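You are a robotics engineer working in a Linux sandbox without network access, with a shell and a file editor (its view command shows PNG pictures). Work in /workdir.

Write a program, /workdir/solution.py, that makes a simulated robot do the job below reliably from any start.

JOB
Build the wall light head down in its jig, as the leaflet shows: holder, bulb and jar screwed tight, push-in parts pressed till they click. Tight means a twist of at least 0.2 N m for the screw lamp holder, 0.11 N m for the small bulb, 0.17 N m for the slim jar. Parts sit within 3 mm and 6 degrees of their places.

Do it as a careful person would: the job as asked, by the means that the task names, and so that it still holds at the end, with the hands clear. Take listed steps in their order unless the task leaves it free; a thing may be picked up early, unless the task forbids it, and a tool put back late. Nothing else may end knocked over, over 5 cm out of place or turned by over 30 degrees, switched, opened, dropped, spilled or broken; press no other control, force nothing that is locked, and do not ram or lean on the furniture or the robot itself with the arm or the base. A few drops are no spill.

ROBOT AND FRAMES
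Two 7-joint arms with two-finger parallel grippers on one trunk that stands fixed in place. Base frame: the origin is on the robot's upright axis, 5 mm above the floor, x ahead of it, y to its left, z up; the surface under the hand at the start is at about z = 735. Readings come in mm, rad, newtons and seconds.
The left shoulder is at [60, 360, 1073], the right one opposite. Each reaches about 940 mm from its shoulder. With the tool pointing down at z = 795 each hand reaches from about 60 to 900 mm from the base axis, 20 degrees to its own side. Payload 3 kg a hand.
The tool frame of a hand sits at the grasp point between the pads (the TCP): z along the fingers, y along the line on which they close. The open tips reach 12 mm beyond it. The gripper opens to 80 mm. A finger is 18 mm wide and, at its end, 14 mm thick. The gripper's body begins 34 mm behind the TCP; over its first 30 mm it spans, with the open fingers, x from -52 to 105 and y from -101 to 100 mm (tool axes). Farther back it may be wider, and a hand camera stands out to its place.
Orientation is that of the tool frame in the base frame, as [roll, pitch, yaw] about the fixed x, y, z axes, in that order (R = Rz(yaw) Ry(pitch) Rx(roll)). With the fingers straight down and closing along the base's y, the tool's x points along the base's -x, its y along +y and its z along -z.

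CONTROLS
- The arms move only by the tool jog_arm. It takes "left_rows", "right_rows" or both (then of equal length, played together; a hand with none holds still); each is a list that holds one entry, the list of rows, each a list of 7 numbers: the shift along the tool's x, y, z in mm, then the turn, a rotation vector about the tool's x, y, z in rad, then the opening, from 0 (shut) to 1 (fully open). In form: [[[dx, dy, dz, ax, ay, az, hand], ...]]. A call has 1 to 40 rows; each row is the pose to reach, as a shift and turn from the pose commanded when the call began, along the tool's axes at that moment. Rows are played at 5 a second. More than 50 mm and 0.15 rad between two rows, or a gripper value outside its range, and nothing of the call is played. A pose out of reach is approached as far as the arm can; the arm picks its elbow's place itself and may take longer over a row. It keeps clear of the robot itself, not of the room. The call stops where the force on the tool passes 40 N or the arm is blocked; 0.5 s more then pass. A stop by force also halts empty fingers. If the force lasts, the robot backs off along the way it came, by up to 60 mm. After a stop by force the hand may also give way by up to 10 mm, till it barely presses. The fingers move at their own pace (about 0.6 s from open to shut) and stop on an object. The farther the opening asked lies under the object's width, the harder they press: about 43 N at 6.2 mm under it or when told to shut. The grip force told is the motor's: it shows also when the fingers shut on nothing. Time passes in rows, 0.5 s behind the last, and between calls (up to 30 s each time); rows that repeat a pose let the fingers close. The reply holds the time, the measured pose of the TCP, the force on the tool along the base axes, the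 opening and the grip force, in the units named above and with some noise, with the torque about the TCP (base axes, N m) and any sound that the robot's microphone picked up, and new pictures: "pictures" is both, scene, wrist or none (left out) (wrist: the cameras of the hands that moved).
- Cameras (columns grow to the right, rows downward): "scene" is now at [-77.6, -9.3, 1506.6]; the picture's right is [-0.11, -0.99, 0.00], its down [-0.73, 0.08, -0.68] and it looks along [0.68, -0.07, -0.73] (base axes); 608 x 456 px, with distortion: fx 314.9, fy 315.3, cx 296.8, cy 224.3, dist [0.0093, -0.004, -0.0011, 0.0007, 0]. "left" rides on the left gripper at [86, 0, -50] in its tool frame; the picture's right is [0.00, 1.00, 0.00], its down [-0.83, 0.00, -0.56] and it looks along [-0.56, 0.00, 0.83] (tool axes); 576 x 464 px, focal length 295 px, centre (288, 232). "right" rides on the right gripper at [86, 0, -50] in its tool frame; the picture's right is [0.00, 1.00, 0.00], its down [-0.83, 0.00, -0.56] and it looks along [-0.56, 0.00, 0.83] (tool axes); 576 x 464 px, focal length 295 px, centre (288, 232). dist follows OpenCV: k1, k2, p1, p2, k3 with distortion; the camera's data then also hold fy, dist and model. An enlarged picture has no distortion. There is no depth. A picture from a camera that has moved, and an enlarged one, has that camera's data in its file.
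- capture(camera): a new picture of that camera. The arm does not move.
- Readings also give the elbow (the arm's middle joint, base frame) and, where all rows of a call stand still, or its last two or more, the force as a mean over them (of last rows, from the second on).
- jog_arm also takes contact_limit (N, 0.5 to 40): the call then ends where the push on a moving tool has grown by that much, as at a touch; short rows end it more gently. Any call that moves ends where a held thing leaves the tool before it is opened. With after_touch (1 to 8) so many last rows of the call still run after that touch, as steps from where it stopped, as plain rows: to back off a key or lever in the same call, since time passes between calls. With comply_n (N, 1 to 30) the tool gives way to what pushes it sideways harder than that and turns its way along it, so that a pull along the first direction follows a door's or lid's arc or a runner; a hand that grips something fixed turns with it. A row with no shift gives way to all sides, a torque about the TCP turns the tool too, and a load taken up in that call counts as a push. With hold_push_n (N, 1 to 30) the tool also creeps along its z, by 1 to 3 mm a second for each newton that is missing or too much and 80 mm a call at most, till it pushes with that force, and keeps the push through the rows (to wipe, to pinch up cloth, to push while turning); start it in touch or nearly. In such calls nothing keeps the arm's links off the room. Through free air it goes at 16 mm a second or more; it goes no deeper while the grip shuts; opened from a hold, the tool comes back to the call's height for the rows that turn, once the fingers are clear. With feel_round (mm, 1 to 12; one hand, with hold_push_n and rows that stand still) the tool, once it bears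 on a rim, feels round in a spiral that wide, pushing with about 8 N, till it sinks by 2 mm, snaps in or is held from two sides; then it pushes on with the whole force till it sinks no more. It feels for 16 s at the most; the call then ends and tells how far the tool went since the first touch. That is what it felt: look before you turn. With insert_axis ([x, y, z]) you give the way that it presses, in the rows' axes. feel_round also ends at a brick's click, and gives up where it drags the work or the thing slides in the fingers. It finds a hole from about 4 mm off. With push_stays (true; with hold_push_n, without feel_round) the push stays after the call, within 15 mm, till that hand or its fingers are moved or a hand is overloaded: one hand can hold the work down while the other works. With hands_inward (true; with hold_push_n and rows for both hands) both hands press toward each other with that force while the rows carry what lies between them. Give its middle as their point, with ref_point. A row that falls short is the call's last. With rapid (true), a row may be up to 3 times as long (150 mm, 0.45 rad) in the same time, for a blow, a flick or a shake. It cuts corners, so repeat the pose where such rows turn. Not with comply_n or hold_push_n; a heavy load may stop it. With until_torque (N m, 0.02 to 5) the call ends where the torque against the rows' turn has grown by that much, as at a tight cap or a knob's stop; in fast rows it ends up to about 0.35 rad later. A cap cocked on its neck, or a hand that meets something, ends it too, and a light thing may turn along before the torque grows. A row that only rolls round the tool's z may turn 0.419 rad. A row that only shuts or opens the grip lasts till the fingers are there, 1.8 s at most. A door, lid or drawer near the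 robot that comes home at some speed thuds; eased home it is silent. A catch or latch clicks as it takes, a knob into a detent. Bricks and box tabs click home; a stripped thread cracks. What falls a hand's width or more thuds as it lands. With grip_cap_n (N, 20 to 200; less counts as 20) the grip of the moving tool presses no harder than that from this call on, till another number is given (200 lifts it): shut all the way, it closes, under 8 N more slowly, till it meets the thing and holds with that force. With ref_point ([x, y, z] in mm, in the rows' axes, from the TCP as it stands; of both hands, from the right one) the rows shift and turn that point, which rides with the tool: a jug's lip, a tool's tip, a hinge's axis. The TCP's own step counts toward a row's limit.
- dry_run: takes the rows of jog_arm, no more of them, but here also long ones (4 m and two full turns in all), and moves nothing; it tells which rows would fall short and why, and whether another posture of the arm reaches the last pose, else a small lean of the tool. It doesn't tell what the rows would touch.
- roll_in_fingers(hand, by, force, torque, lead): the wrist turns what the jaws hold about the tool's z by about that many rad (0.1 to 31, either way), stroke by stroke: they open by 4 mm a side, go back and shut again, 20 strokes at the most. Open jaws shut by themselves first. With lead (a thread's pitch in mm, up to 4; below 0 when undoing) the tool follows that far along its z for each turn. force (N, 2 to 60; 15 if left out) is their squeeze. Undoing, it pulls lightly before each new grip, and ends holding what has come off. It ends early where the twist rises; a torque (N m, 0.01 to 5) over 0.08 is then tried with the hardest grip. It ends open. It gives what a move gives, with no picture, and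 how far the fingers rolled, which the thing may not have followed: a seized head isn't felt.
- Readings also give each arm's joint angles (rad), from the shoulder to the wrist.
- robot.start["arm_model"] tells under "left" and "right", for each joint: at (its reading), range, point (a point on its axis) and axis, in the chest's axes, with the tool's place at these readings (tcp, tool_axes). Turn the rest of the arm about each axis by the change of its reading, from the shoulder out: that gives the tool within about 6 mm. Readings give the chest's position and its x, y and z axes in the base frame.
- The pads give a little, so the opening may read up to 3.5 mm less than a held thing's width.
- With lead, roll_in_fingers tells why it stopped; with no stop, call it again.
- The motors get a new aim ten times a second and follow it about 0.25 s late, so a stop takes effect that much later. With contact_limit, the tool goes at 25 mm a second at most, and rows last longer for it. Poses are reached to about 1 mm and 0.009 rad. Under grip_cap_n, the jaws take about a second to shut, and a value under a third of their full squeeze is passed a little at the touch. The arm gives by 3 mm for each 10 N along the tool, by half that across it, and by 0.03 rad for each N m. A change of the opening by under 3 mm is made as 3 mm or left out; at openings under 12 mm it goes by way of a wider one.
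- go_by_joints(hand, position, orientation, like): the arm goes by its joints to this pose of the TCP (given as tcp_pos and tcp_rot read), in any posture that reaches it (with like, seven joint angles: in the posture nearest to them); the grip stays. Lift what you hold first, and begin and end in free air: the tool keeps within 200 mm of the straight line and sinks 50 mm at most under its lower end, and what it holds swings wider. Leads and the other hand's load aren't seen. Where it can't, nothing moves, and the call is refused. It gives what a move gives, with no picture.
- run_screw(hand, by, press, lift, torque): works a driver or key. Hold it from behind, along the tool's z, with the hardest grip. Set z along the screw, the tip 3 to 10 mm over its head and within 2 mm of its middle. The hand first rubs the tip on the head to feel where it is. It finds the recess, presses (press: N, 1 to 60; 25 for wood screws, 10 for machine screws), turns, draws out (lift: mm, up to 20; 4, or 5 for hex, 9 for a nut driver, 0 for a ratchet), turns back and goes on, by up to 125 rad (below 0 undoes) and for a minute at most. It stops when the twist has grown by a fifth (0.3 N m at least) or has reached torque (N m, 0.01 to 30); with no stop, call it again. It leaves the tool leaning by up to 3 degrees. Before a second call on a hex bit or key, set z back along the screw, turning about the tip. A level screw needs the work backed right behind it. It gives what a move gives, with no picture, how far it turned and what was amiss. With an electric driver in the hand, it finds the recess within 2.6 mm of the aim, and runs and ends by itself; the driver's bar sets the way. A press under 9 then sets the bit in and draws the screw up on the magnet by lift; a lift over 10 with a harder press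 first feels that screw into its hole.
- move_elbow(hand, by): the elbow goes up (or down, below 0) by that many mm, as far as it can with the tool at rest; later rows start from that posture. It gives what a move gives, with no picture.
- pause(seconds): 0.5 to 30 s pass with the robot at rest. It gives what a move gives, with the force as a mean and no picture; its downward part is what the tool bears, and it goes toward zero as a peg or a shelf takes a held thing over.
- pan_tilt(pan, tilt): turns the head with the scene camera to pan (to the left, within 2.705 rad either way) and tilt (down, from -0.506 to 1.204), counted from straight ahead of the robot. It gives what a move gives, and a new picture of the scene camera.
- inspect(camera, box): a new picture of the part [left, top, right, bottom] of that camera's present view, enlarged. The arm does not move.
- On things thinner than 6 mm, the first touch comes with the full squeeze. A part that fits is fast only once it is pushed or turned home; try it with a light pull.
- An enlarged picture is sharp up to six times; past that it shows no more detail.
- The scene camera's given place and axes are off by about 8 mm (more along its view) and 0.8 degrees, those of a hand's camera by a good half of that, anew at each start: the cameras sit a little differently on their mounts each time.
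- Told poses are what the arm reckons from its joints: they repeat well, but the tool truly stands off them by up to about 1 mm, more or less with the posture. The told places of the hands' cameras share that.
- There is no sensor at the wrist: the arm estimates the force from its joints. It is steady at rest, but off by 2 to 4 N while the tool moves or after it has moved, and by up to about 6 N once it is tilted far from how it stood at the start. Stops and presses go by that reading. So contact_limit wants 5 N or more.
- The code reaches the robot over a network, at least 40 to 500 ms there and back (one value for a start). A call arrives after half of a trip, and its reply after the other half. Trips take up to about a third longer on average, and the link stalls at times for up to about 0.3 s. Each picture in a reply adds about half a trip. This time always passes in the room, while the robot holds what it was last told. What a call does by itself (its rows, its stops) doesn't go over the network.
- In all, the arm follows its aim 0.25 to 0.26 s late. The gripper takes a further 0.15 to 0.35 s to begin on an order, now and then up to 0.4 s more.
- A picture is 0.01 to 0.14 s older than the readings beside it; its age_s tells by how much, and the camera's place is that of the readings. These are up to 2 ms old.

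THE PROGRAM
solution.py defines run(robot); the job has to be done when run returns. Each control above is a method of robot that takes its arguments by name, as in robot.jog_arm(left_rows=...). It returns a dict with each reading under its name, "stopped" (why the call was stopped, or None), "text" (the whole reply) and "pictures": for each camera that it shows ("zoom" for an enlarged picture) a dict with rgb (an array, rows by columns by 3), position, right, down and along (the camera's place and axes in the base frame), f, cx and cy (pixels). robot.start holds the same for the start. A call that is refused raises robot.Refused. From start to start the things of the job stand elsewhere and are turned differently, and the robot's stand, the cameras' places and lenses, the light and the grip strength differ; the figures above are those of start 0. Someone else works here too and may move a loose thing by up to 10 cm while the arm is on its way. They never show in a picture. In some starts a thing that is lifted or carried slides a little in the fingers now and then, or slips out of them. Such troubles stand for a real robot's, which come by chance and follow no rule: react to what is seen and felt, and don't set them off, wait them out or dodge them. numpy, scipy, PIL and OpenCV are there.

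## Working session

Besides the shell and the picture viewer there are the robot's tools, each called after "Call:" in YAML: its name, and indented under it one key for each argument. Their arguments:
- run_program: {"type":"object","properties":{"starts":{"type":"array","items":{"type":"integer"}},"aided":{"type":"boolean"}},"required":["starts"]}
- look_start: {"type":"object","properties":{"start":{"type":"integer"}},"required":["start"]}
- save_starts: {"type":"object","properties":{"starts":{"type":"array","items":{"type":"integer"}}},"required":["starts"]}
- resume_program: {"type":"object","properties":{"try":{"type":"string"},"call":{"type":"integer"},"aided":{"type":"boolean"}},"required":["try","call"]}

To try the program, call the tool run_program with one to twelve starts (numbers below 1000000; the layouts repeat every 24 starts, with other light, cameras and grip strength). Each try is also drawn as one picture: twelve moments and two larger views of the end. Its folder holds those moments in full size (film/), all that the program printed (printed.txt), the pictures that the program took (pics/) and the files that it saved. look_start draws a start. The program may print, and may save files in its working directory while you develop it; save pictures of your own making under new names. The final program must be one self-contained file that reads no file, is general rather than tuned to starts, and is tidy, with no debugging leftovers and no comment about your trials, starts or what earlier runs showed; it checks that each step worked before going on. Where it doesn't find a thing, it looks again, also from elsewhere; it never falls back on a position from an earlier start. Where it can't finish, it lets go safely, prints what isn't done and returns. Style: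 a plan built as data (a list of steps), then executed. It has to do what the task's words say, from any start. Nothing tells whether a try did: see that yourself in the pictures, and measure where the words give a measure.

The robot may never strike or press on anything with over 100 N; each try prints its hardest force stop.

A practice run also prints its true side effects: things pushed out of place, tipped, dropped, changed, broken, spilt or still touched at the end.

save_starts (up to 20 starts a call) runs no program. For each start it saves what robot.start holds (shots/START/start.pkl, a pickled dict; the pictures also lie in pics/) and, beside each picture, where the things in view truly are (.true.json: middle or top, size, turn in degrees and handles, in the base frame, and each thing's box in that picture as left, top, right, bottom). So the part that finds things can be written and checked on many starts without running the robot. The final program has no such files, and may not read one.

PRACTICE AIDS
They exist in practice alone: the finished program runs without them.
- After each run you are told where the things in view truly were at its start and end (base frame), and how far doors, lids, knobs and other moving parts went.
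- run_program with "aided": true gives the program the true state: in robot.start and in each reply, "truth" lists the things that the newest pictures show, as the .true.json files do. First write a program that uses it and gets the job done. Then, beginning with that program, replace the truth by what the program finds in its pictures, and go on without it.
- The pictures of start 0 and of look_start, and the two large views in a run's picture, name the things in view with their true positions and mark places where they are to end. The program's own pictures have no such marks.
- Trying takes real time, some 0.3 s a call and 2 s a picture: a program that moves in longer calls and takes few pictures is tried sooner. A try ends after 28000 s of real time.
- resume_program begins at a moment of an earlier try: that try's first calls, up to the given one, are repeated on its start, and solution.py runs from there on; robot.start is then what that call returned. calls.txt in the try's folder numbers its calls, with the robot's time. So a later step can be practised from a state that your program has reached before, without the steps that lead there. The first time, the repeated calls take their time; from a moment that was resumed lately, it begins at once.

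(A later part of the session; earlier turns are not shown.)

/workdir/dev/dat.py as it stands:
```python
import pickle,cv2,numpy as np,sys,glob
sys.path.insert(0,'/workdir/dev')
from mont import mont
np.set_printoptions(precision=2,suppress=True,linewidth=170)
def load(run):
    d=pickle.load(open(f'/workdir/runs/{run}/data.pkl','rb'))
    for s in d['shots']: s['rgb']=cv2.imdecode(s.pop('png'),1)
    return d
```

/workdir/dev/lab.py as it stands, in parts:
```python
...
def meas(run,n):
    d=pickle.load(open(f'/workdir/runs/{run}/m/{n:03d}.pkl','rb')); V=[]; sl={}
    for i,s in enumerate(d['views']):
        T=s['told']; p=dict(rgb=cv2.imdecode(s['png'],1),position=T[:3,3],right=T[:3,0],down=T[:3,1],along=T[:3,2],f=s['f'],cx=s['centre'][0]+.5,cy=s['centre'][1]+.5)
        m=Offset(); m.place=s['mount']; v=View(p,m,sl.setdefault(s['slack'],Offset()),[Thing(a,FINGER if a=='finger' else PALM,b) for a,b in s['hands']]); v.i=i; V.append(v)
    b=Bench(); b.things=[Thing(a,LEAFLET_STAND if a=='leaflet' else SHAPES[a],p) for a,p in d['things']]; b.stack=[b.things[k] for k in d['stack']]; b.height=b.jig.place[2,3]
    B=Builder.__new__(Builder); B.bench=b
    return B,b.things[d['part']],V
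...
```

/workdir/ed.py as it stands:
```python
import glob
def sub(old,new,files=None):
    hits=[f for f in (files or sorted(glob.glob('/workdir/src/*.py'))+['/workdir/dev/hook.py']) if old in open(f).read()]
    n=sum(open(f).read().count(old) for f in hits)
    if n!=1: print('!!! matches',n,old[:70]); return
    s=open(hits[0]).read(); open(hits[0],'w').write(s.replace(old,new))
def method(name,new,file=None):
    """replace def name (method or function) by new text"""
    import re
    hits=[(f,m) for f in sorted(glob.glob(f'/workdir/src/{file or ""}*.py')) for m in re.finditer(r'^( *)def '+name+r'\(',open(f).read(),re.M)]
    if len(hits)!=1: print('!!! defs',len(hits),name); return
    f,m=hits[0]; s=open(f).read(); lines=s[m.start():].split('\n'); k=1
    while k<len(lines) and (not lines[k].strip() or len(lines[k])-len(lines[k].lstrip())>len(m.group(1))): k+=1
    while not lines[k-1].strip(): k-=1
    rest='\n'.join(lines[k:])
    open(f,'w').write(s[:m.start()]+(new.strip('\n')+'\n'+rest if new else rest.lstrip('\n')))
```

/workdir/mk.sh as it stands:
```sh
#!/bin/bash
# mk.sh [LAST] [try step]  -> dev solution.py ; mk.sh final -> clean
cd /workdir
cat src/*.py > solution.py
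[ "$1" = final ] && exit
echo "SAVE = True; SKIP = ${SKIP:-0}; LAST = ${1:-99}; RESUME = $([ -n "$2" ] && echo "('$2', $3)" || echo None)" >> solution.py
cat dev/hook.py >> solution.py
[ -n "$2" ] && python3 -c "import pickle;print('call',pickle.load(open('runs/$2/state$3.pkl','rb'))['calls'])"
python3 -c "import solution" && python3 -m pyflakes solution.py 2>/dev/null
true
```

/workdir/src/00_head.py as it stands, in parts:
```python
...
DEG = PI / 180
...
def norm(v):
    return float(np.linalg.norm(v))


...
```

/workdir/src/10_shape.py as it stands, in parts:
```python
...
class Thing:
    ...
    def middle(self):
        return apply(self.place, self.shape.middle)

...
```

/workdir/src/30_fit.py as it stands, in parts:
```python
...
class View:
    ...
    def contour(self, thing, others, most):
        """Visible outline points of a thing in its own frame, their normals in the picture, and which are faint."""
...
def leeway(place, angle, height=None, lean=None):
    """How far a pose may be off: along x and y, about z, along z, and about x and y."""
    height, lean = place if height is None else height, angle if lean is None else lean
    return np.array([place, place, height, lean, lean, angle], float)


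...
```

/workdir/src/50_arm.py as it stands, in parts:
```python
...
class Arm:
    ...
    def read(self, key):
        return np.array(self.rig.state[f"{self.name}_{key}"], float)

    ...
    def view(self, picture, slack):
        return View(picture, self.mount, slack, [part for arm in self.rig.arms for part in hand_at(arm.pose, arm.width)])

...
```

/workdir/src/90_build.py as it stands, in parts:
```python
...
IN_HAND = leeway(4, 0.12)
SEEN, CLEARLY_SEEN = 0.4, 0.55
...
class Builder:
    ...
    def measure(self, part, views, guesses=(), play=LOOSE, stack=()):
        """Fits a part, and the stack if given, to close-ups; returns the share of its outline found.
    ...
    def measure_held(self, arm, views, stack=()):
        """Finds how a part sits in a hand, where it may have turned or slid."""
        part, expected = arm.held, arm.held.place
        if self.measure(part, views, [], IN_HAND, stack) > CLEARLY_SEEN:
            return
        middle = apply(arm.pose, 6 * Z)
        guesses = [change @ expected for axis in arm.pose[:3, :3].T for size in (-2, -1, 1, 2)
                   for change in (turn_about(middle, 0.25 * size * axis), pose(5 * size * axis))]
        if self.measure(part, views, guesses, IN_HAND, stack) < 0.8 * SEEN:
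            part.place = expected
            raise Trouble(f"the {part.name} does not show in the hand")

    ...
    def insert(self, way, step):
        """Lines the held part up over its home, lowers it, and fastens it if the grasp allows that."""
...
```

View /tmp/v.png

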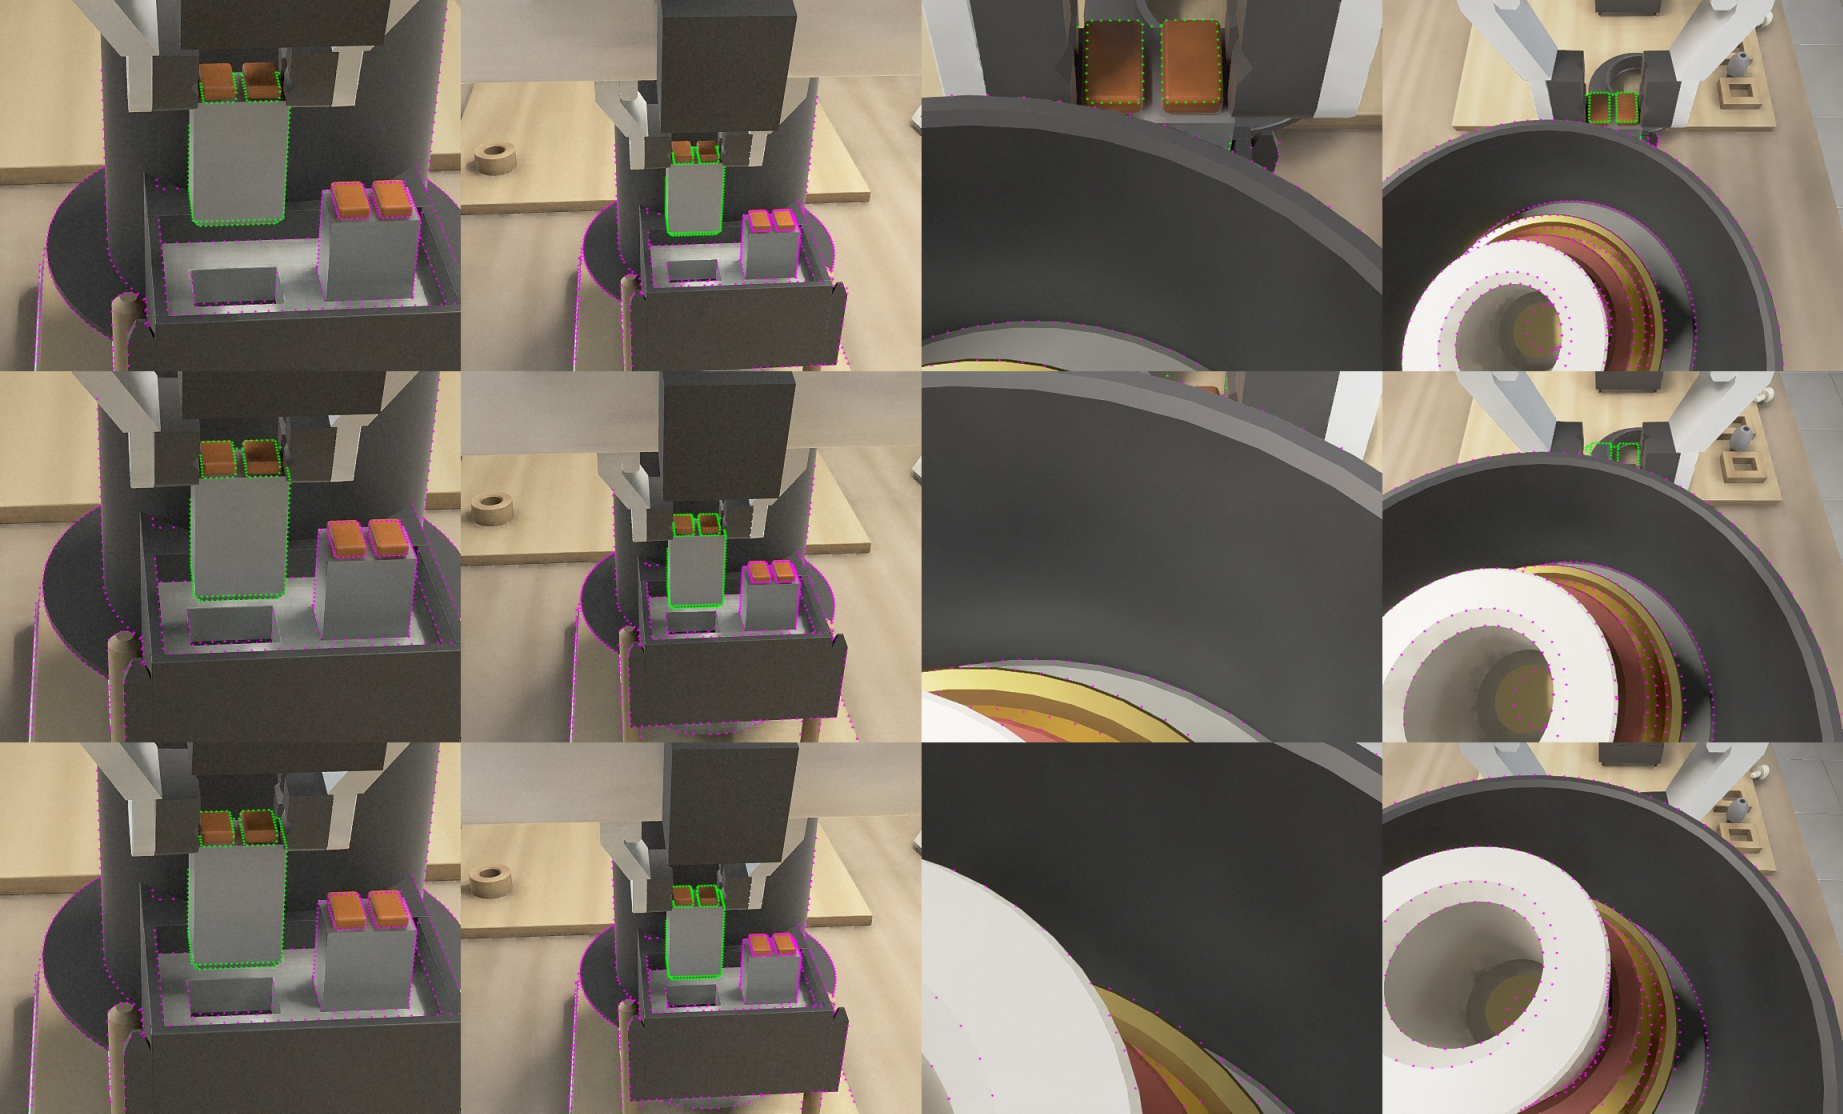

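```bash
cd /workdir && cat src/30_fit.py; cat src/20_parts.py
```

```text
# ---------------------------------------------------------------- fitting models to pictures

PALENESS = np.array([-0.72, 0, 1])  # of red, green and blue; nil for wood, in light and in shade


class Offset:
    """A small correction of a camera's pose."""

    def __init__(self):
        self.place = np.eye(4)


class View:
    """One picture, with the camera's pose and the hands where they stood when it was taken."""

    def __init__(self, picture, mount, slack, hands):
        self.rgb = np.ascontiguousarray(picture["rgb"], dtype=np.uint8)
        axes = np.array([picture["right"], picture["down"], picture["along"]]).T
        self.told = pose(picture["position"], Rotation.from_matrix(axes).as_matrix())
        self.f, self.centre = picture["f"], np.array([picture["cx"], picture["cy"]]) - 0.5
        self.size = np.array(self.rgb.shape[1::-1])
        self.mount, self.slack, self.hands = mount, slack, hands

    @property
    def camera(self):
        return self.told @ self.mount.place @ self.slack.place

    def pixels(self, local):
        return self.f * local[..., :2] / np.maximum(local[..., 2:], 1) + self.centre

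    def project(self, points):
        return self.pixels(apply(inv(self.camera), points))

    def inside(self, pixels, margin=3):
        return ((pixels > margin) & (pixels < self.size - 1 - margin)).all(axis=-1)

    def remoteness(self, point):
        """The distance of a point from the camera, and more if it is hidden or not well in the picture."""
        aside = np.abs(2 * self.project(point) / self.size - 1).max()
        return norm(point - self.camera[:3, 3]) + 200 * min(aside, 2) ** 8 + 300 * (not self.sees(point[None], [])[0])

    def on_level(self, pixels, height):
        """Where the rays through pixels meet a level plane."""
        flat = (np.asarray(pixels, float) - self.centre) / self.f
        camera = self.camera
        rays = flat @ camera[:3, :2].T + camera[:3, 2]
        return camera[:3, 3] + rays * (height - camera[2, 3]) / np.minimum(rays[..., 2:], -0.05)

    def sees(self, points, things):
        """Which points no thing and no hand hides."""
        return in_sight(self.camera[:3, 3], points, [*things, *self.hands])

    def contour(self, thing, others, most):
        """Visible outline points of a thing in its own frame, their normals in the picture, and which are faint."""
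        local = inv(self.camera) @ thing.place
        points, tangents, outward = thing.shape.outline(inv(local)[:3, 3])
        pixels = self.pixels(apply(local, points))
        run = self.pixels(apply(local, points + tangents)) - pixels
        long = np.linalg.norm(run, axis=1) * apply(local, points)[:, 2] / self.f > 0.25
        keep = np.flatnonzero(self.inside(pixels) & long)
        keep = keep[sample(len(keep), 2 * most)]
        shown, faint = thing.shape.showing(inv(local)[:3, 3], points[keep], outward[keep])
        shown[shown] = self.sees(apply(thing.place, points + 0.15 * outward)[keep[shown]], others)
        return points[keep[shown]], unit(run[keep[shown], ::-1] * (1, -1)), faint[shown]

    def edges(self, pixels, normals, reach, glass):
        """For each outline pixel, how far along its normal the picture's edge lies, and how clear it is."""
        scale = 4 if reach >= 20 else 2 if reach >= 9 or glass else 1
        channels = np.column_stack([np.eye(3), PALENESS * (4 if glass else 1.5)]).astype(np.float32)
        steps = np.arange(-int(reach / scale) - 4, int(reach / scale) + 5) * scale
        line = pixels[:, None] + steps[:, None] * normals[:, None]
        aside = 2 * scale * (normals[:, ::-1] * (1, -1))[:, None]
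        low, high = np.maximum([line.min(axis=(0, 1)) - 5 * scale, line.max(axis=(0, 1)) + 6 * scale], 0).astype(int)
        patch = cv2.GaussianBlur(self.rgb[low[1]:high[1], low[0]:high[0]], (0, 0), 0.7 * scale)
        left, middle, right = (cv2.remap(patch, (line + k * aside - low).astype(np.float32), None,
                                         cv2.INTER_LINEAR, borderMode=cv2.BORDER_REPLICATE) @ channels
                               for k in (-1, 0, 1))
        profile = (left + middle + right) / 3
        slope = np.linalg.norm(profile[:, 2:] - profile[:, :-2], axis=2)
        askew = np.linalg.norm(right - left, axis=2)[:, 2:-2] / 2
        before, here, after = slope[:, :-2], slope[:, 1:-1], slope[:, 2:]
        contrast = np.maximum(here - askew - np.percentile(slope, 20, axis=1, keepdims=True), 0)
        contrast /= 40 + profile[:, 2:-2, :3].mean(axis=2)
        clear = contrast ** 2 / (contrast ** 2 + 0.05 ** 2) * (here >= before) * (here > after)
        merit = clear * contrast ** 0.3 * np.exp(-(steps[2:-2] / reach) ** 2)
        best = np.arange(len(pixels)), merit.argmax(axis=1)
        bend = np.minimum(before[best] + after[best] - 2 * here[best], -1e-3)
        return steps[2:-2][best[1]] + scale * np.clip((before[best] - after[best]) / (2 * bend), -1, 1), clear[best]


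Match = namedtuple("Match", "view thing points normals faint found clear grain")


def match(view, thing, others, reach, most=120):
    """Pairs the outline of a thing with the edges of a picture up to reach mm away."""
    points, normals, faint = view.contour(thing, [other for other in others if other is not thing], most)
    if len(points) < 6:
        return None
    local = apply(inv(view.camera) @ thing.place, points)
    grain = np.median(local[:, 2]) / view.f
    pixels = view.pixels(local)
    offsets, clear = view.edges(pixels, normals, float(np.clip(reach / grain, 2.5, 60)), thing.shape.colour == GLASS)
    return Match(view, thing, points, normals, faint, (pixels * normals).sum(axis=1) + offsets, clear, grain)


def misses(pair):
    local = apply(inv(pair.view.camera) @ pair.thing.place, pair.points)
    return (pair.view.pixels(local) * pair.normals).sum(axis=1) - pair.found, local


def share_found(pairs):
    hits, lacks = 0.0, 8.0
    for pair in pairs:
        found = pair.clear / (1 + (misses(pair)[0] / max(1.0, 0.3 / pair.grain)) ** 4)
        hits, lacks = hits + found.sum(), lacks + (1 - found) @ np.where(pair.faint, 0.3, 1)
    return hits / (hits + lacks)


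def orange_found(views, thing):
    """How red the pictures are where a thing is orange, which tells its two ends apart."""
    points = apply(thing.place, thing.shape.skin[thing.shape.skin[:, 6] == ORANGE, :3])
    if not views or not len(points):
        return 0.0
    red, _, blue = np.vstack([cv2.remap(view.rgb, view.project(points)[None].astype(np.float32), None, cv2.INTER_LINEAR)[0]
                              for view in views]).T + 10.0
    return np.mean((red - blue) / (red + blue))


def leeway(place, angle, height=None, lean=None):
    """How far a pose may be off: along x and y, about z, along z, and about x and y."""
    height, lean = place if height is None else height, angle if lean is None else lean
    return np.array([place, place, height, lean, lean, angle], float)


SLACK = leeway(0.25, 0.0008)


def members(item):
    return item if isinstance(item, tuple) else (item,)


def sensitivities(pair, local, items):
    """How the misses of a match change with a shift and a turn of each item."""
    push = np.column_stack([pair.normals, -(pair.normals * local[:, :2]).sum(axis=1) / local[:, 2]])
    push *= pair.view.f / local[:, 2:]
    jacobian = np.zeros((len(push), len(items), 6))
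    for k, item in enumerate(items):
        if item in (pair.view.mount, pair.view.slack):
            jacobian[:, k] = -np.hstack([push, np.cross(local, push)])
        elif pair.thing in members(item):
            way = push @ pair.view.camera[:3, :3].T
            jacobian[:, k] = np.hstack([way, np.cross(apply(pair.thing.place, pair.points) - members(item)[0].middle, way)])
    return jacobian.reshape(len(push), -1)


def fit(views, things, free, others=(), reaches=(4, 2, 1, 0.5), most=120):
    """Moves things and cameras till the outlines lie on the pictures' edges.

    free maps each camera offset, thing, or tuple of things that move as one, to its leeway.
    Returns the share of each thing's outline that was found.
    """
    stiff = np.concatenate([np.zeros(0), *free.values()]) ** -2.0
    moved = np.zeros(len(stiff))
    others = list(dict.fromkeys([*things, *others]))
    for reach in reaches:
        pairs = [match(view, thing, others, reach, most) for view in views for thing in things]
        pairs = [pair for pair in pairs if pair]
        for width in (0.6, 0.35, 0.2) if free else ():
            normal, pull = np.diag(stiff), stiff * moved
            for pair in pairs:
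                miss, local = misses(pair)
                jacobian = sensitivities(pair, local, free)
                sigma = max(0.6, width * reach / pair.grain)
                weight = pair.clear / (1 + (miss / sigma) ** 2 / 2) ** 2 / (1.5 + 0.5 * sigma) ** 2
                normal += jacobian.T @ (jacobian * weight[:, None])
                pull += jacobian.T @ (weight * miss)
            steps = -np.linalg.solve(normal, pull)
            moved += steps
            for item, step in zip(free, steps.reshape(-1, 6)):
                if isinstance(item, Offset):
                    item.place = item.place @ pose(step[:3], turn(step[3:]))
                    continue
                change = pose(step[:3]) @ turn_about(members(item)[0].middle, step[3:])
                for thing in members(item):
                    thing.place = change @ thing.place
    return [share_found([pair for pair in pairs if pair.thing is thing]) for thing in things]


# ---------------------------------------------------------------- the kit, each part as it stands in the jig

POST = [(0, 18), (4, 18), (4, 96), (2, 98), (0, 98)]
BOARD = 9.0
PLATFORMS = {"jig": 18.0, "left board": BOARD, "right board": BOARD}
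SHAPES = {
    "jig": Shape(Block(STEEL, (-80, 100), (-70, 70), (2.3, 10)), Block(WOOD, (-78, 98), (-68, 68), (10, 18)),
                 tube(WHITE, 42.3, 44.4, 18, 58), *fence(WOOD, (-7.4, 7.4), (-7.4, 7.4), (18, 36), 8.8),
                 Lathe(WOOD, POST, (66.8, 39.8)), Lathe(WOOD, POST, (66.8, -39.8)), step=4),
    "leaflet": Shape(Block(WHITE, (0, 3), (-210, 210), (0, 297)), step=12),
    "left board": Shape(Block(WOOD, (-75, 195), (-237, 73), (-BOARD, 0)), tube(WHITE, 42.3, 44.4, 0, 40),
                        tube(WOOD, 7.5, 15, 0, 16, (140, -195)), step=4),
    "right board": Shape(Block(WOOD, (-234, 36), (-135, 175), (-BOARD, 0)),
                         *fence(WOOD, (0, 12.7), (-51, 51), (0, 20), 8),
                         *fence(WOOD, (-206.6, -191.4), (-112.4, -91.2), (0, 10), 8),
                         *fence(WOOD, (-151.6, -136.4), (-112.4, -91.2), (0, 10), 8),
                         tube(WOOD, 6.1, 13, 0, 11.3, (-84, -100)), tube(WOOD, 3.5, 11, 0, 16, (-24, -100)), step=4),
    "hood": Shape(Lathe(BLACK, [(0, 24), (8, 24), (62, 50), (62, 52), (0, 52)]),
                  Lathe(STEEL, [(0, 52), (4.9, 52), (4.9, 148.5), (3.7, 150), (0, 150)]),
                  Block(BLACK, (-7, 7), (-7, 7), (1.6, 27)), Block(BLACK, (-5.5, 5.5), (-5.5, 5.5), (0, 1.6)), step=2.5),
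    "disc": Shape(Lathe(WHITE, [(5.6, 0), (40.5, 0), (41.9, 1.5), (41.9, 4.6), (40.5, 6), (13, 6), (13, 20),
                                (6.8, 20), (5.6, 19)]), marks=[Mark(5.6, 19)]),
    "spacer": Shape(Lathe(GREY, [(6.8, 0), (9.95, 0), (9.95, 44), (6.8, 44), (5.6, 43), (5.6, 1)]),
                    marks=[Mark(5.6, 43)], step=1.5),
    "lid": Shape(Lathe(BRASS, [(6.2, 0.2), (25.9, 0.2), (25.9, 15), (24, 15), (23, 14), (23, 3), (6.2, 3)]),
                 marks=[Mark(23, 14), Mark(22.9, 3.6), Mark(6.2, 3), Mark(6.2, 0.2, (0, -1)), Mark(25.9, 3, (1, 0))]),
    "holder": Shape(Lathe(WHITE, [(6.7, 0.1), (13.5, 0.1), (13.5, 36.9), (8.8, 36.9), (7.3, 35.5), (7.3, 18),
                                  (5.3, 18), (5.3, 1.5)]), step=1.5,
                    marks=[Mark(7.3, 35.5), Mark(8.8, 36.9), Mark(5.3, 1.5, (0, -1)), Mark(13.5, 13.85, (1, 0))]),
    "sleeve": Shape(Lathe(RED, [(15.3, 0.1), (18, 0.1), (18, 21.9), (15.3, 21.9), (14.2, 21), (14.2, 1)])),
    "pipe": Shape(tube(BLACK, 42.9, 44.9, 0, 110), *fence(BLACK, (49.4, 89.3), (-32.3, 32.3), (0, 40), 2.7),
                  Block(BLACK, (43, 47), (-35, 35), (0, 40)), Block(BLACK, (49.4, 89.3), (-32.3, 32.3), (0, 22)),
                  *both_sides(BLACK, (89, 92), (35, 41), (0, 37)), *both_sides(BLACK, (28, 43), (32, 35), (0, 40)),
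                  *both_sides(BLACK, (37, 43), (22, 32), (0, 40)),
                  Block(WHITE, (49.4, 61.2), (-32.3, 32.3), (22, 32)), Block(WHITE, (75.8, 89.3), (-32.3, 32.3), (22, 32)),
                  Block(WHITE, (61.2, 75.8), (-4.7, 4.7), (22, 32)),
                  *both_sides(WHITE, (61.2, 75.8), (25.3, 32.3), (22, 32)), step=3),
    "connector": Shape(Block(WHITE, (-7, 7), (-10, 10), (2, 31)), Block(WHITE, (-5.8, 5.8), (-8.8, 8.8), (0, 2)),
                       *both_sides(ORANGE, (-5, 5), (1.2, 8), (31, 34)), step=1.2),
    "cover": Shape(Block(BLACK, (-22, 22), (-35, 35), (6, 28.1)), *both_sides(BLACK, (-18, 18), (30, 32), (0, 6)),
                   Lathe(BLACK, [(6.1, 28.1), (9.4, 28.1), (9.4, 40), (7.1, 40), (6.1, 39.2)], (0, -14)),
                   marks=[Mark(3.4, 28.1, at=(11, 19))]),
    "grommet": Shape(Lathe(GREY, [(0, 0), (4.6, 0), (5.8, 1.2), (5.8, 9), (9, 9), (9, 19), (5, 26), (0, 26)]), step=1),
    "plate": Shape(Block(BLACK, (9, 12), (-50, 50), (0, 100)), Block(BLACK, (-12, 9), (9, 29), (63, 68)),
                   *both_sides(BLACK, (1.8, 9), (42, 46), (0, 40)), *both_sides(BLACK, (1.8, 4.9), (36.5, 42), (0, 40)),
                   marks=[Mark(3.8, 68, at=(-3, 19))], step=3),
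    "pin": Shape(Lathe(WHITE, [(0, 0), (1.8, 0), (3, 1.2), (3, 15), (7, 15), (7, 27), (6, 28), (0, 28)]), step=1),
    "bulb": Shape(Lathe(STEEL, [(0, 0), (3, 0), (6.7, 5), (6.7, 20), (0, 20)]),
                  Lathe(WHITE, [(0, 20), (8.3, 20), (15.6, 36), (15.6, 48), (14.8, 52.5), (11.5, 57.5), (6.2, 61), (0, 62)]),
                  step=1.5),
    "jar": Shape(Lathe(GLASS, [(0, 0), (21.3, 0), (21.3, 15), (26, 22), (26, 93), (24, 95), (0, 95)])),
    "collar": Shape(Lathe(BLACK, [(39, 0), (41, 0), (42.4, 2), (42.4, 7), (47, 7), (47, 10.3), (30, 10.3), (30, 24.6), (27.2, 24.6),
                                  (27.2, 7.5), (39, 7.5)])),
}
LEAFLET_STAND = Shape(Block(WHITE, (-8, 150), (-220, 220), (-12, 302)), step=12)

# How things may lie about, in the order in which they are looked for.
UPRIGHT, FLAT, UPSIDE_DOWN = pose(), turn(PI / 2 * X), turn(PI * X)
ATTITUDES = {
    "jig": [UPRIGHT], "leaflet": [turn(0.51 * Y)], "hood": [UPRIGHT], "pipe": [UPRIGHT], "left board": [UPRIGHT],
    "right board": [UPRIGHT], "plate": [UPRIGHT], "disc": [UPRIGHT], "collar": [UPRIGHT], "cover": [UPRIGHT],
    "lid": [UPRIGHT], "sleeve": [UPRIGHT, FLAT], "bulb": [UPRIGHT, turn(78 * DEG * X)], "holder": [UPRIGHT, FLAT],
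    "spacer": [UPRIGHT, FLAT], "connector": [UPRIGHT, FLAT, turn(PI / 2 * Y)],
    "grommet": [UPRIGHT, FLAT], "pin": [UPRIGHT, FLAT, UPSIDE_DOWN], "jar": [UPRIGHT, FLAT],
}
```

```bash
cd /workdir && cat > dev/h1.py <<'E'
exec(open('/workdir/dev/lab.py').read())
np.set_printoptions(precision=1,suppress=True)
for r in sys.argv[1:]:
    L=open(f'/workdir/runs/{r}/log.txt').read().split('\n'); inl=False; cnt=0
    for l in L:
        if re.search(r' (line_up|pass_on) ',l): inl=True
        elif re.search(r' (lower|take|advance|is_home) ',l): inl=False
        m=re.search(r' m(\d+) (\w+) (\d) share ([\d.]+) moved \[(.*?)\] ([\d.]+)deg(?: truth err \[(.*?)\] tilt ([\d.]+)/(\d+))?',l)
        if not(m and inl): continue
        B,p,V=meas(r,int(m[1])); moved=np.array(m[5].split(),float); p0=p.middle.copy()
        s=B.measure(p,V,[],leeway(0.3,0.015),B.bench.stack if len(V)>2 else ()); d=p.middle-p0-moved; cnt+=1
        if norm(d)>0.6 or s<float(m[4])-0.05:
            print(r[-2:],m[1],m[2],m[3],f'share {m[4]}->{s:.2f}','moved',moved,m[6],'diff',d,*(['err',np.array(m[7].split(),float),'->',np.array(m[7].split(),float)+d,f'tilt {m[8]}->{np.arccos(p.place[2,2])/DEG:.1f}/{m[9]}'] if m[7] else []),flush=True)
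    print(r,cnt)
E
(timeout 560 python3 dev/h1.py 020_start{51,53,58} > /tmp/a.txt 2>&1 & timeout 560 python3 dev/h1.py 020_start{49,50,69} > /tmp/b.txt 2>&1; wait); cat /tmp/a.txt /tmp/b.txt
```

```text
51 048 connector 2 share 0.64->0.61 moved [ 1.9 -1.1  0.4] 2.2 diff [-1.5  1.2  0.1] err [2.8 0.8 1.4] -> [1.3 2.  1.5] tilt 46.9->43.9/45
51 058 connector 2 share 0.81->0.79 moved [-0.2  1.6 -0.7] 0.3 diff [ 0.2 -0.8 -0.1] err [-0.7  0.7  1.5] -> [-0.5 -0.1  1.4] tilt 68.5->68.5/69
51 061 connector 4 share 0.71->0.77 moved [ 0.1 -5.3  3. ] 2.0 diff [ 0.1  5.1 -3. ] err [ 0.3 -5.1  3.9] -> [0.4 0.  0.9] tilt 1.9->1.9/3
51 062 connector 4 share 0.78->0.78 moved [-0.2 -0.8  0.6] 0.5 diff [ 0.1  0.8 -0.6] err [-0.  -6.   4.8] -> [ 0.1 -5.2  4.2] tilt 0.6->0.3/5
51 076 grommet 4 share 0.74->0.68 moved [ 0.1  0.5 -0.4] 2.4 diff [ 0.  -0.1  0.1]
51 089 pin 4 share 0.82->0.81 moved [0.1 0.7 1.2] 0.9 diff [ 0.  -0.6 -0.7]
51 090 pin 4 share 0.88->0.86 moved [ 0.2 -0.8 -1. ] 0.7 diff [-0.1  0.7  0.6]
51 095 bulb 2 share 0.73->0.70 moved [-1.6  2.5 -0. ] 1.0 diff [ 1.5 -1.  -0.3] err [-0.6  1.5 -0.1] -> [ 0.9  0.5 -0.4] tilt 45.4->45.5/46
51 103 jar 2 share 0.45->0.47 moved [ 0.4  1.1 -0.7] 1.0 diff [-0.2 -0.6  0.3] err [ 1.4 -0.3  0.1] -> [ 1.2 -0.9  0.4] tilt 50.8->51.7/51
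51 106 jar 2 share 0.51->0.46 moved [-0.7  0.7  0.8] 1.9 diff [ 0.6 -0.7 -0.8] err [0.3 1.  0.9] -> [0.9 0.3 0.1] tilt 50.6->51.1/51
020_start51 50
53 048 connector 2 share 0.66->0.71 moved [ 0.9 -0.5 -0.3] 1.8 diff [-0.6  0.2  0.3] err [ 0.6 -1.3  0.5] -> [ 0.  -1.1  0.8] tilt 43.5->42.5/42
53 050 connector 2 share 0.59->0.71 moved [0.7 1.2 5.3] 5.4 diff [-0.5 -1.7 -4.5] err [0.8 1.9 5.4] -> [0.3 0.2 0.9] tilt 5.4->0.7/0
53 051 connector 2 share 0.61->0.57 moved [1.2 2.2 1.5] 5.0 diff [-0.5 -1.7 -1.5] err [2.3 3.2 7.1] -> [1.8 1.5 5.6] tilt 4.8->4.0/5
53 053 connector 2 share 0.78->0.48 moved [-2.8 -3.1 -4.7] 5.4 diff [2.1 2.6 5. ] err [0.2 0.2 1.5] -> [2.3 2.8 6.5] tilt 5.6->2.9/6
53 054 connector 2 share 0.74->0.77 moved [0.8 1.2 1.2] 2.3 diff [-0.7 -1.1 -1.2] err [1.1 1.8 3.4] -> [0.4 0.7 2.2] tilt 1.9->0.7/1
53 055 connector 2 share 0.61->0.68 moved [1.2 2.  4.3] 3.9 diff [-1.4 -2.2 -4.2] err [2.1 4.3 6.6] -> [0.7 2.1 2.4] tilt 4.2->1.4/3
53 056 connector 2 share 0.61->0.56 moved [-0.  -2.1 -4.9] 4.3 diff [0.5 2.2 4.8] err [2.9 0.7 1.9] -> [3.4 2.9 6.7] tilt 3.8->1.2/5
53 057 connector 2 share 0.56->0.59 moved [2.7 3.7 6.3] 3.8 diff [-2.7 -3.8 -6. ] err [5.7 5.  8.4] -> [3.  1.2 2.4] tilt 3.6->1.6/8
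53 058 connector 2 share 0.48->0.39 moved [1.5 2.8 0.6] 7.7 diff [-1.2 -2.5 -1. ] err [7.8 7.6 9.4] -> [6.6 5.1 8.4] tilt 7.1->0.5/12
53 059 connector 2 share 0.72->0.49 moved [-7.4 -6.3 -7.4] 15.3 diff [7.4 6.3 7.4] err [0.4 1.3 2.1] -> [7.8 7.6 9.5] tilt 11.6->7.1/12
53 063 connector 2 share 0.73->0.77 moved [ 0.4  0.1 -1.4] 0.2 diff [-0.4 -0.3  0.6] err [-0.4  0.7 -1.3] -> [-0.8  0.4 -0.7] tilt 52.0->52.1/52
53 078 grommet 2 share 0.67->0.68 moved [ 1.   0.3 -0.2] 0.9 diff [-0.6 -0.   0.3]
53 080 grommet 4 share 0.65->0.64 moved [-0.4 -1.1 -0.1] 1.9 diff [ 0.4  0.4 -0.1]
53 081 grommet 4 share 0.69->0.69 moved [0.7 1.5 0.2] 1.2 diff [-0.7 -0.8 -0.3]
53 085 plate 4 share 0.73->0.72 moved [-1.  -0.4  1.2] 0.7 diff [ 0.5  0.1 -0.6] err [-1.1  0.1 -0. ] -> [-0.6  0.2 -0.6] tilt 0.5->0.6/0
53 091 pin 2 share 0.76->0.74 moved [-0.3 -0.9 -0.1] 0.2 diff [0.3 0.5 0.2]
53 106 jar 2 share 0.52->0.48 moved [ 1.7 -0.8 -1. ] 0.1 diff [-1.3  0.5  0.8] err [0.8 0.4 0. ] -> [-0.5  0.9  0.8] tilt 51.8->52.0/52
53 108 jar 2 share 0.52->0.51 moved [ 0.3 -0.7 -1. ] 0.5 diff [-0.2  0.6  0.8] err [ 1.1 -1.  -1. ] -> [ 0.9 -0.4 -0.2] tilt 52.3->52.1/52
53 109 jar 2 share 0.52->0.52 moved [0.3 0.7 0.7] 0.2 diff [-0.3 -0.6 -0.6] err [ 1.4 -0.3 -0.3] -> [ 1.1 -0.9 -0.9] tilt 52.1->52.3/52
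53 113 jar 4 share 0.49->0.59 moved [ 0.3 -0.4  1.5] 0.4 diff [-0.4  0.8 -1.2] err [ 0.7 -1.4  0.5] -> [ 0.3 -0.6 -0.7] tilt 0.1->0.3/1
53 114 jar 4 share 0.59->0.54 moved [-0.4  0.9 -1. ] 0.5 diff [ 0.2 -0.6  1.1] err [ 0.4 -0.5 -0.5] -> [ 0.6 -1.1  0.6] tilt 0.3->2.5/1
020_start53 57
58 032 holder 2 share 0.86->0.87 moved [ 0.9  0.3 -1.1] 0.2 diff [ 0.  -0.4  0.5] err [ 0.3 -0.1 -0.7] -> [ 0.3 -0.5 -0.2] tilt 60.8->60.8/61
58 052 connector 2 share 0.81->0.79 moved [ 0.6  1.8 -1.1] 0.6 diff [-0.1 -0.7  0.2] err [ 0.2 -0.4  0. ] -> [ 0.1 -1.1  0.2] tilt 61.7->61.8/62
58 060 connector 2 share 0.71->0.52 moved [-0.3  0.5  1. ] 1.7 diff [ 0.7  0.2 -1.2] err [ 0.1 -0.4  0.8] -> [ 0.8 -0.2 -0.4] tilt 52.7->52.1/52
58 076 grommet 4 share 0.71->0.62 moved [-0.  -0.7 -0.5] 1.4 diff [0.  0.2 0.3]
58 077 grommet 4 share 0.68->0.60 moved [0.3 0.1 0.2] 0.1 diff [-0.  -0.3 -0.2]
58 090 pin 2 share 0.83->0.83 moved [ 1.7 -0.3  1.2] 3.4 diff [-0.8  0.3 -0. ]
58 092 pin 4 share 0.76->0.78 moved [-0.1  0.8  1.6] 0.3 diff [-0.  -0.5 -0.7]
58 105 jar 2 share 0.53->0.61 moved [ 1.2  0.1 -0.2] 0.3 diff [-1.  -0.3  0.3] err [ 0.9 -0.6 -0.6] -> [-0.1 -0.9 -0.3] tilt 52.4->52.3/52
020_start58 47
49 047 connector 2 share 0.67->0.67 moved [0.1 1.6 0.4] 0.1 diff [-0.4 -0.7 -0.4] err [ 0.4  0.3 -0. ] -> [ 0.  -0.4 -0.4] tilt 37.1->37.0/37
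49 054 connector 2 share 0.70->0.71 moved [0.5 1.2 0.7] 0.6 diff [-0.5 -0.7 -0.5] err [1.  0.3 0.2] -> [ 0.5 -0.4 -0.3] tilt 57.7->57.8/58
49 057 connector 4 share 0.80->0.81 moved [-0.3  0.7 -0.5] 2.9 diff [ 0.  -0.5  0.4] err [-0.4  0.5  0.3] -> [-0.4  0.   0.7] tilt 3.5->0.6/0
49 068 grommet 2 share 0.83->0.81 moved [0.8 1.3 0.7] 5.2 diff [-0.8 -0.7 -0.7]
49 071 grommet 4 share 0.70->0.64 moved [ 0.4 -0.2 -0.1] 3.9 diff [-0.4 -0.3 -0.1]
49 083 pin 2 share 0.79->0.70 moved [0.2 1.2 1.7] 7.8 diff [-1.1 -0.1 -0.9]
49 084 pin 2 share 0.78->0.64 moved [0.9 1.4 1.3] 8.1 diff [-1.  -0.9 -1. ]
49 093 bulb 2 share 0.70->0.71 moved [ 1.3  1.5 -0.3] 2.2 diff [-0.5 -0.4  0.2] err [0.8 0.  0.2] -> [ 0.3 -0.4  0.4] tilt 51.9->51.5/52
020_start49 50
50 006 hood 4 share 0.80->0.73 moved [ 0.4  0.3 -0.5] 0.0 diff [-0.1  0.1  0.2] err [-0.1  0.2  0.1] -> [-0.2  0.3  0.3] tilt 0.1->0.6/0
50 031 holder 2 share 0.83->0.83 moved [ 0.1 -1.4 -2.1] 0.3 diff [0.  0.3 0.5] err [ 0.7 -0.9 -0.4] -> [ 0.7 -0.6  0.1] tilt 52.3->52.4/52
50 050 connector 2 share 0.52->0.69 moved [1.5 0.2 0.3] 3.3 diff [-0.9  0.6 -0.1] err [ 1.7 -1.9 -0.5] -> [ 0.8 -1.3 -0.6] tilt 67.8->66.0/67
50 051 connector 2 share 0.70->0.53 moved [-0.7  1.   0. ] 2.4 diff [ 0.7 -1.1 -0. ] err [ 1.  -0.8 -0.5] -> [ 1.7 -1.9 -0.5] tilt 66.0->68.0/67
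50 060 connector 2 share 0.69->0.68 moved [-0.3 -1.6 -0.2] 0.7 diff [ 0.3  0.5 -0.2] err [ 0.1 -0.1 -0.5] -> [ 0.4  0.4 -0.7] tilt 51.5->51.4/52
50 073 grommet 2 share 0.65->0.64 moved [ 1.   1.2 -1.5] 3.5 diff [-0.8 -0.1  0.8]
50 077 grommet 4 share 0.65->0.61 moved [0.1 0.6 0.7] 0.8 diff [-0.1 -0.4 -0.4]
50 108 jar 2 share 0.61->0.61 moved [ 1.1  0.2 -0.2] 0.5 diff [-0.9 -0.1  0.3] err [ 1.2 -0.9 -0.7] -> [ 0.3 -1.  -0.4] tilt 52.4->52.4/52
020_start50 45
69 031 holder 2 share 0.80->0.81 moved [ 0.1 -1.9  0.4] 1.9 diff [-0.4  0.7 -0.3] err [ 0.2  0.4 -0.5] -> [-0.2  1.1 -0.8] tilt 52.5->52.4/53
69 049 connector 2 share 0.77->0.76 moved [-0.5  1.6 -1.3] 0.5 diff [ 0.3 -0.6  0.1] err [-0.1  1.   0.9] -> [0.2 0.4 1. ] tilt 37.2->37.0/37
69 069 grommet 2 share 0.81->0.80 moved [0.5 0.8 1. ] 5.8 diff [-0.6 -0.5 -0.6]
69 070 grommet 2 share 0.75->0.74 moved [ 0.1 -1.2 -1.5] 2.4 diff [-0.5  0.5  0.7]
69 072 grommet 4 share 0.71->0.65 moved [ 0.7  0.2 -0.6] 1.3 diff [-0.1 -0.1  0.2]
69 073 grommet 4 share 0.70->0.64 moved [-0.1  0.   0.5] 0.0 diff [ 0.3 -0.2 -0.2]
020_start69 44
```

```bash
cd /workdir && cat > dev/h2.py <<'E'
exec(open('/workdir/dev/lab.py').read())
for r in sys.argv[1:]:
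    L=open(f'/workdir/runs/{r}/log.txt').read().split('\n'); inl=False; print(r,end=': ')
    for l in L:
        if re.search(r' (line_up|pass_on) ',l): inl=True
        elif re.search(r' (lower|take|advance|is_home) ',l): inl=False
        m=re.search(r' m(\d+) (\w+) (\d) share',l)
        if not(m and inl): continue
        B,p,V=meas(r,int(m[1])); d={}
        for v in V: d[v.slack]=max(d.get(v.slack,0),len(v.contour(p,B.bench.stack,60)[0]))
        c=sorted([0,*d.values()])[-2]
        if c<30: print(m[1],m[2][:4],m[3],c,end=' | ')
    print()
E
python3 dev/h2.py 020_start{51,53,58,49,50,69}
```

```text
020_start51: 061 conn 4 3 | 062 conn 4 0 | 089 pin 4 17 | 090 pin 4 1 | 095 bulb 2 21 | 
020_start53: 050 conn 2 0 | 051 conn 2 0 | 052 conn 2 0 | 053 conn 2 0 | 054 conn 2 0 | 055 conn 2 0 | 056 conn 2 0 | 057 conn 2 0 | 058 conn 2 0 | 059 conn 2 0 | 078 grom 2 27 | 091 pin 2 16 | 094 pin 4 10 | 
020_start58: 074 grom 2 24 | 090 pin 2 11 | 093 pin 4 14 | 098 bulb 2 22 | 
020_start49: 057 conn 4 18 | 058 conn 4 12 | 068 grom 2 26 | 083 pin 2 10 | 084 pin 2 13 | 085 pin 2 14 | 087 pin 4 20 | 088 pin 4 18 | 093 bulb 2 20 | 
020_start50: 073 grom 2 22 | 074 grom 2 26 | 087 pin 2 17 | 090 pin 4 9 | 
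020_start69: 059 conn 4 26 | 069 grom 2 28 | 070 grom 2 28 | 083 pin 2 13 | 085 pin 4 23 | 086 pin 4 13 | 091 bulb 2 25 | 
```

```bash
cd /workdir && cat > /tmp/e.py <<'E'
import sys; sys.path.insert(0,'/workdir')
from ed import *
sub('''        """Finds how a part sits in a hand, where it may have turned or slid."""
        part, expected = arm.held, arm.held.place
        if self.measure(part, views, [], IN_HAND, stack) > CLEARLY_SEEN:
''','''        """Finds how a part sits in a hand, where it may have turned or slid; a view from one side tells less of that."""
        part, expected = arm.held, arm.held.place
        sides = {view.slack for view in views if len(view.contour(part, stack, 60)[0]) > 7}
        if self.measure(part, views, [], IN_HAND if len(sides) > 1 else leeway(0.3, 0.015), stack) > CLEARLY_SEEN:
''')
E
python3 /tmp/e.py; SKIP=1 ./mk.sh
```

```text
(no output)
```

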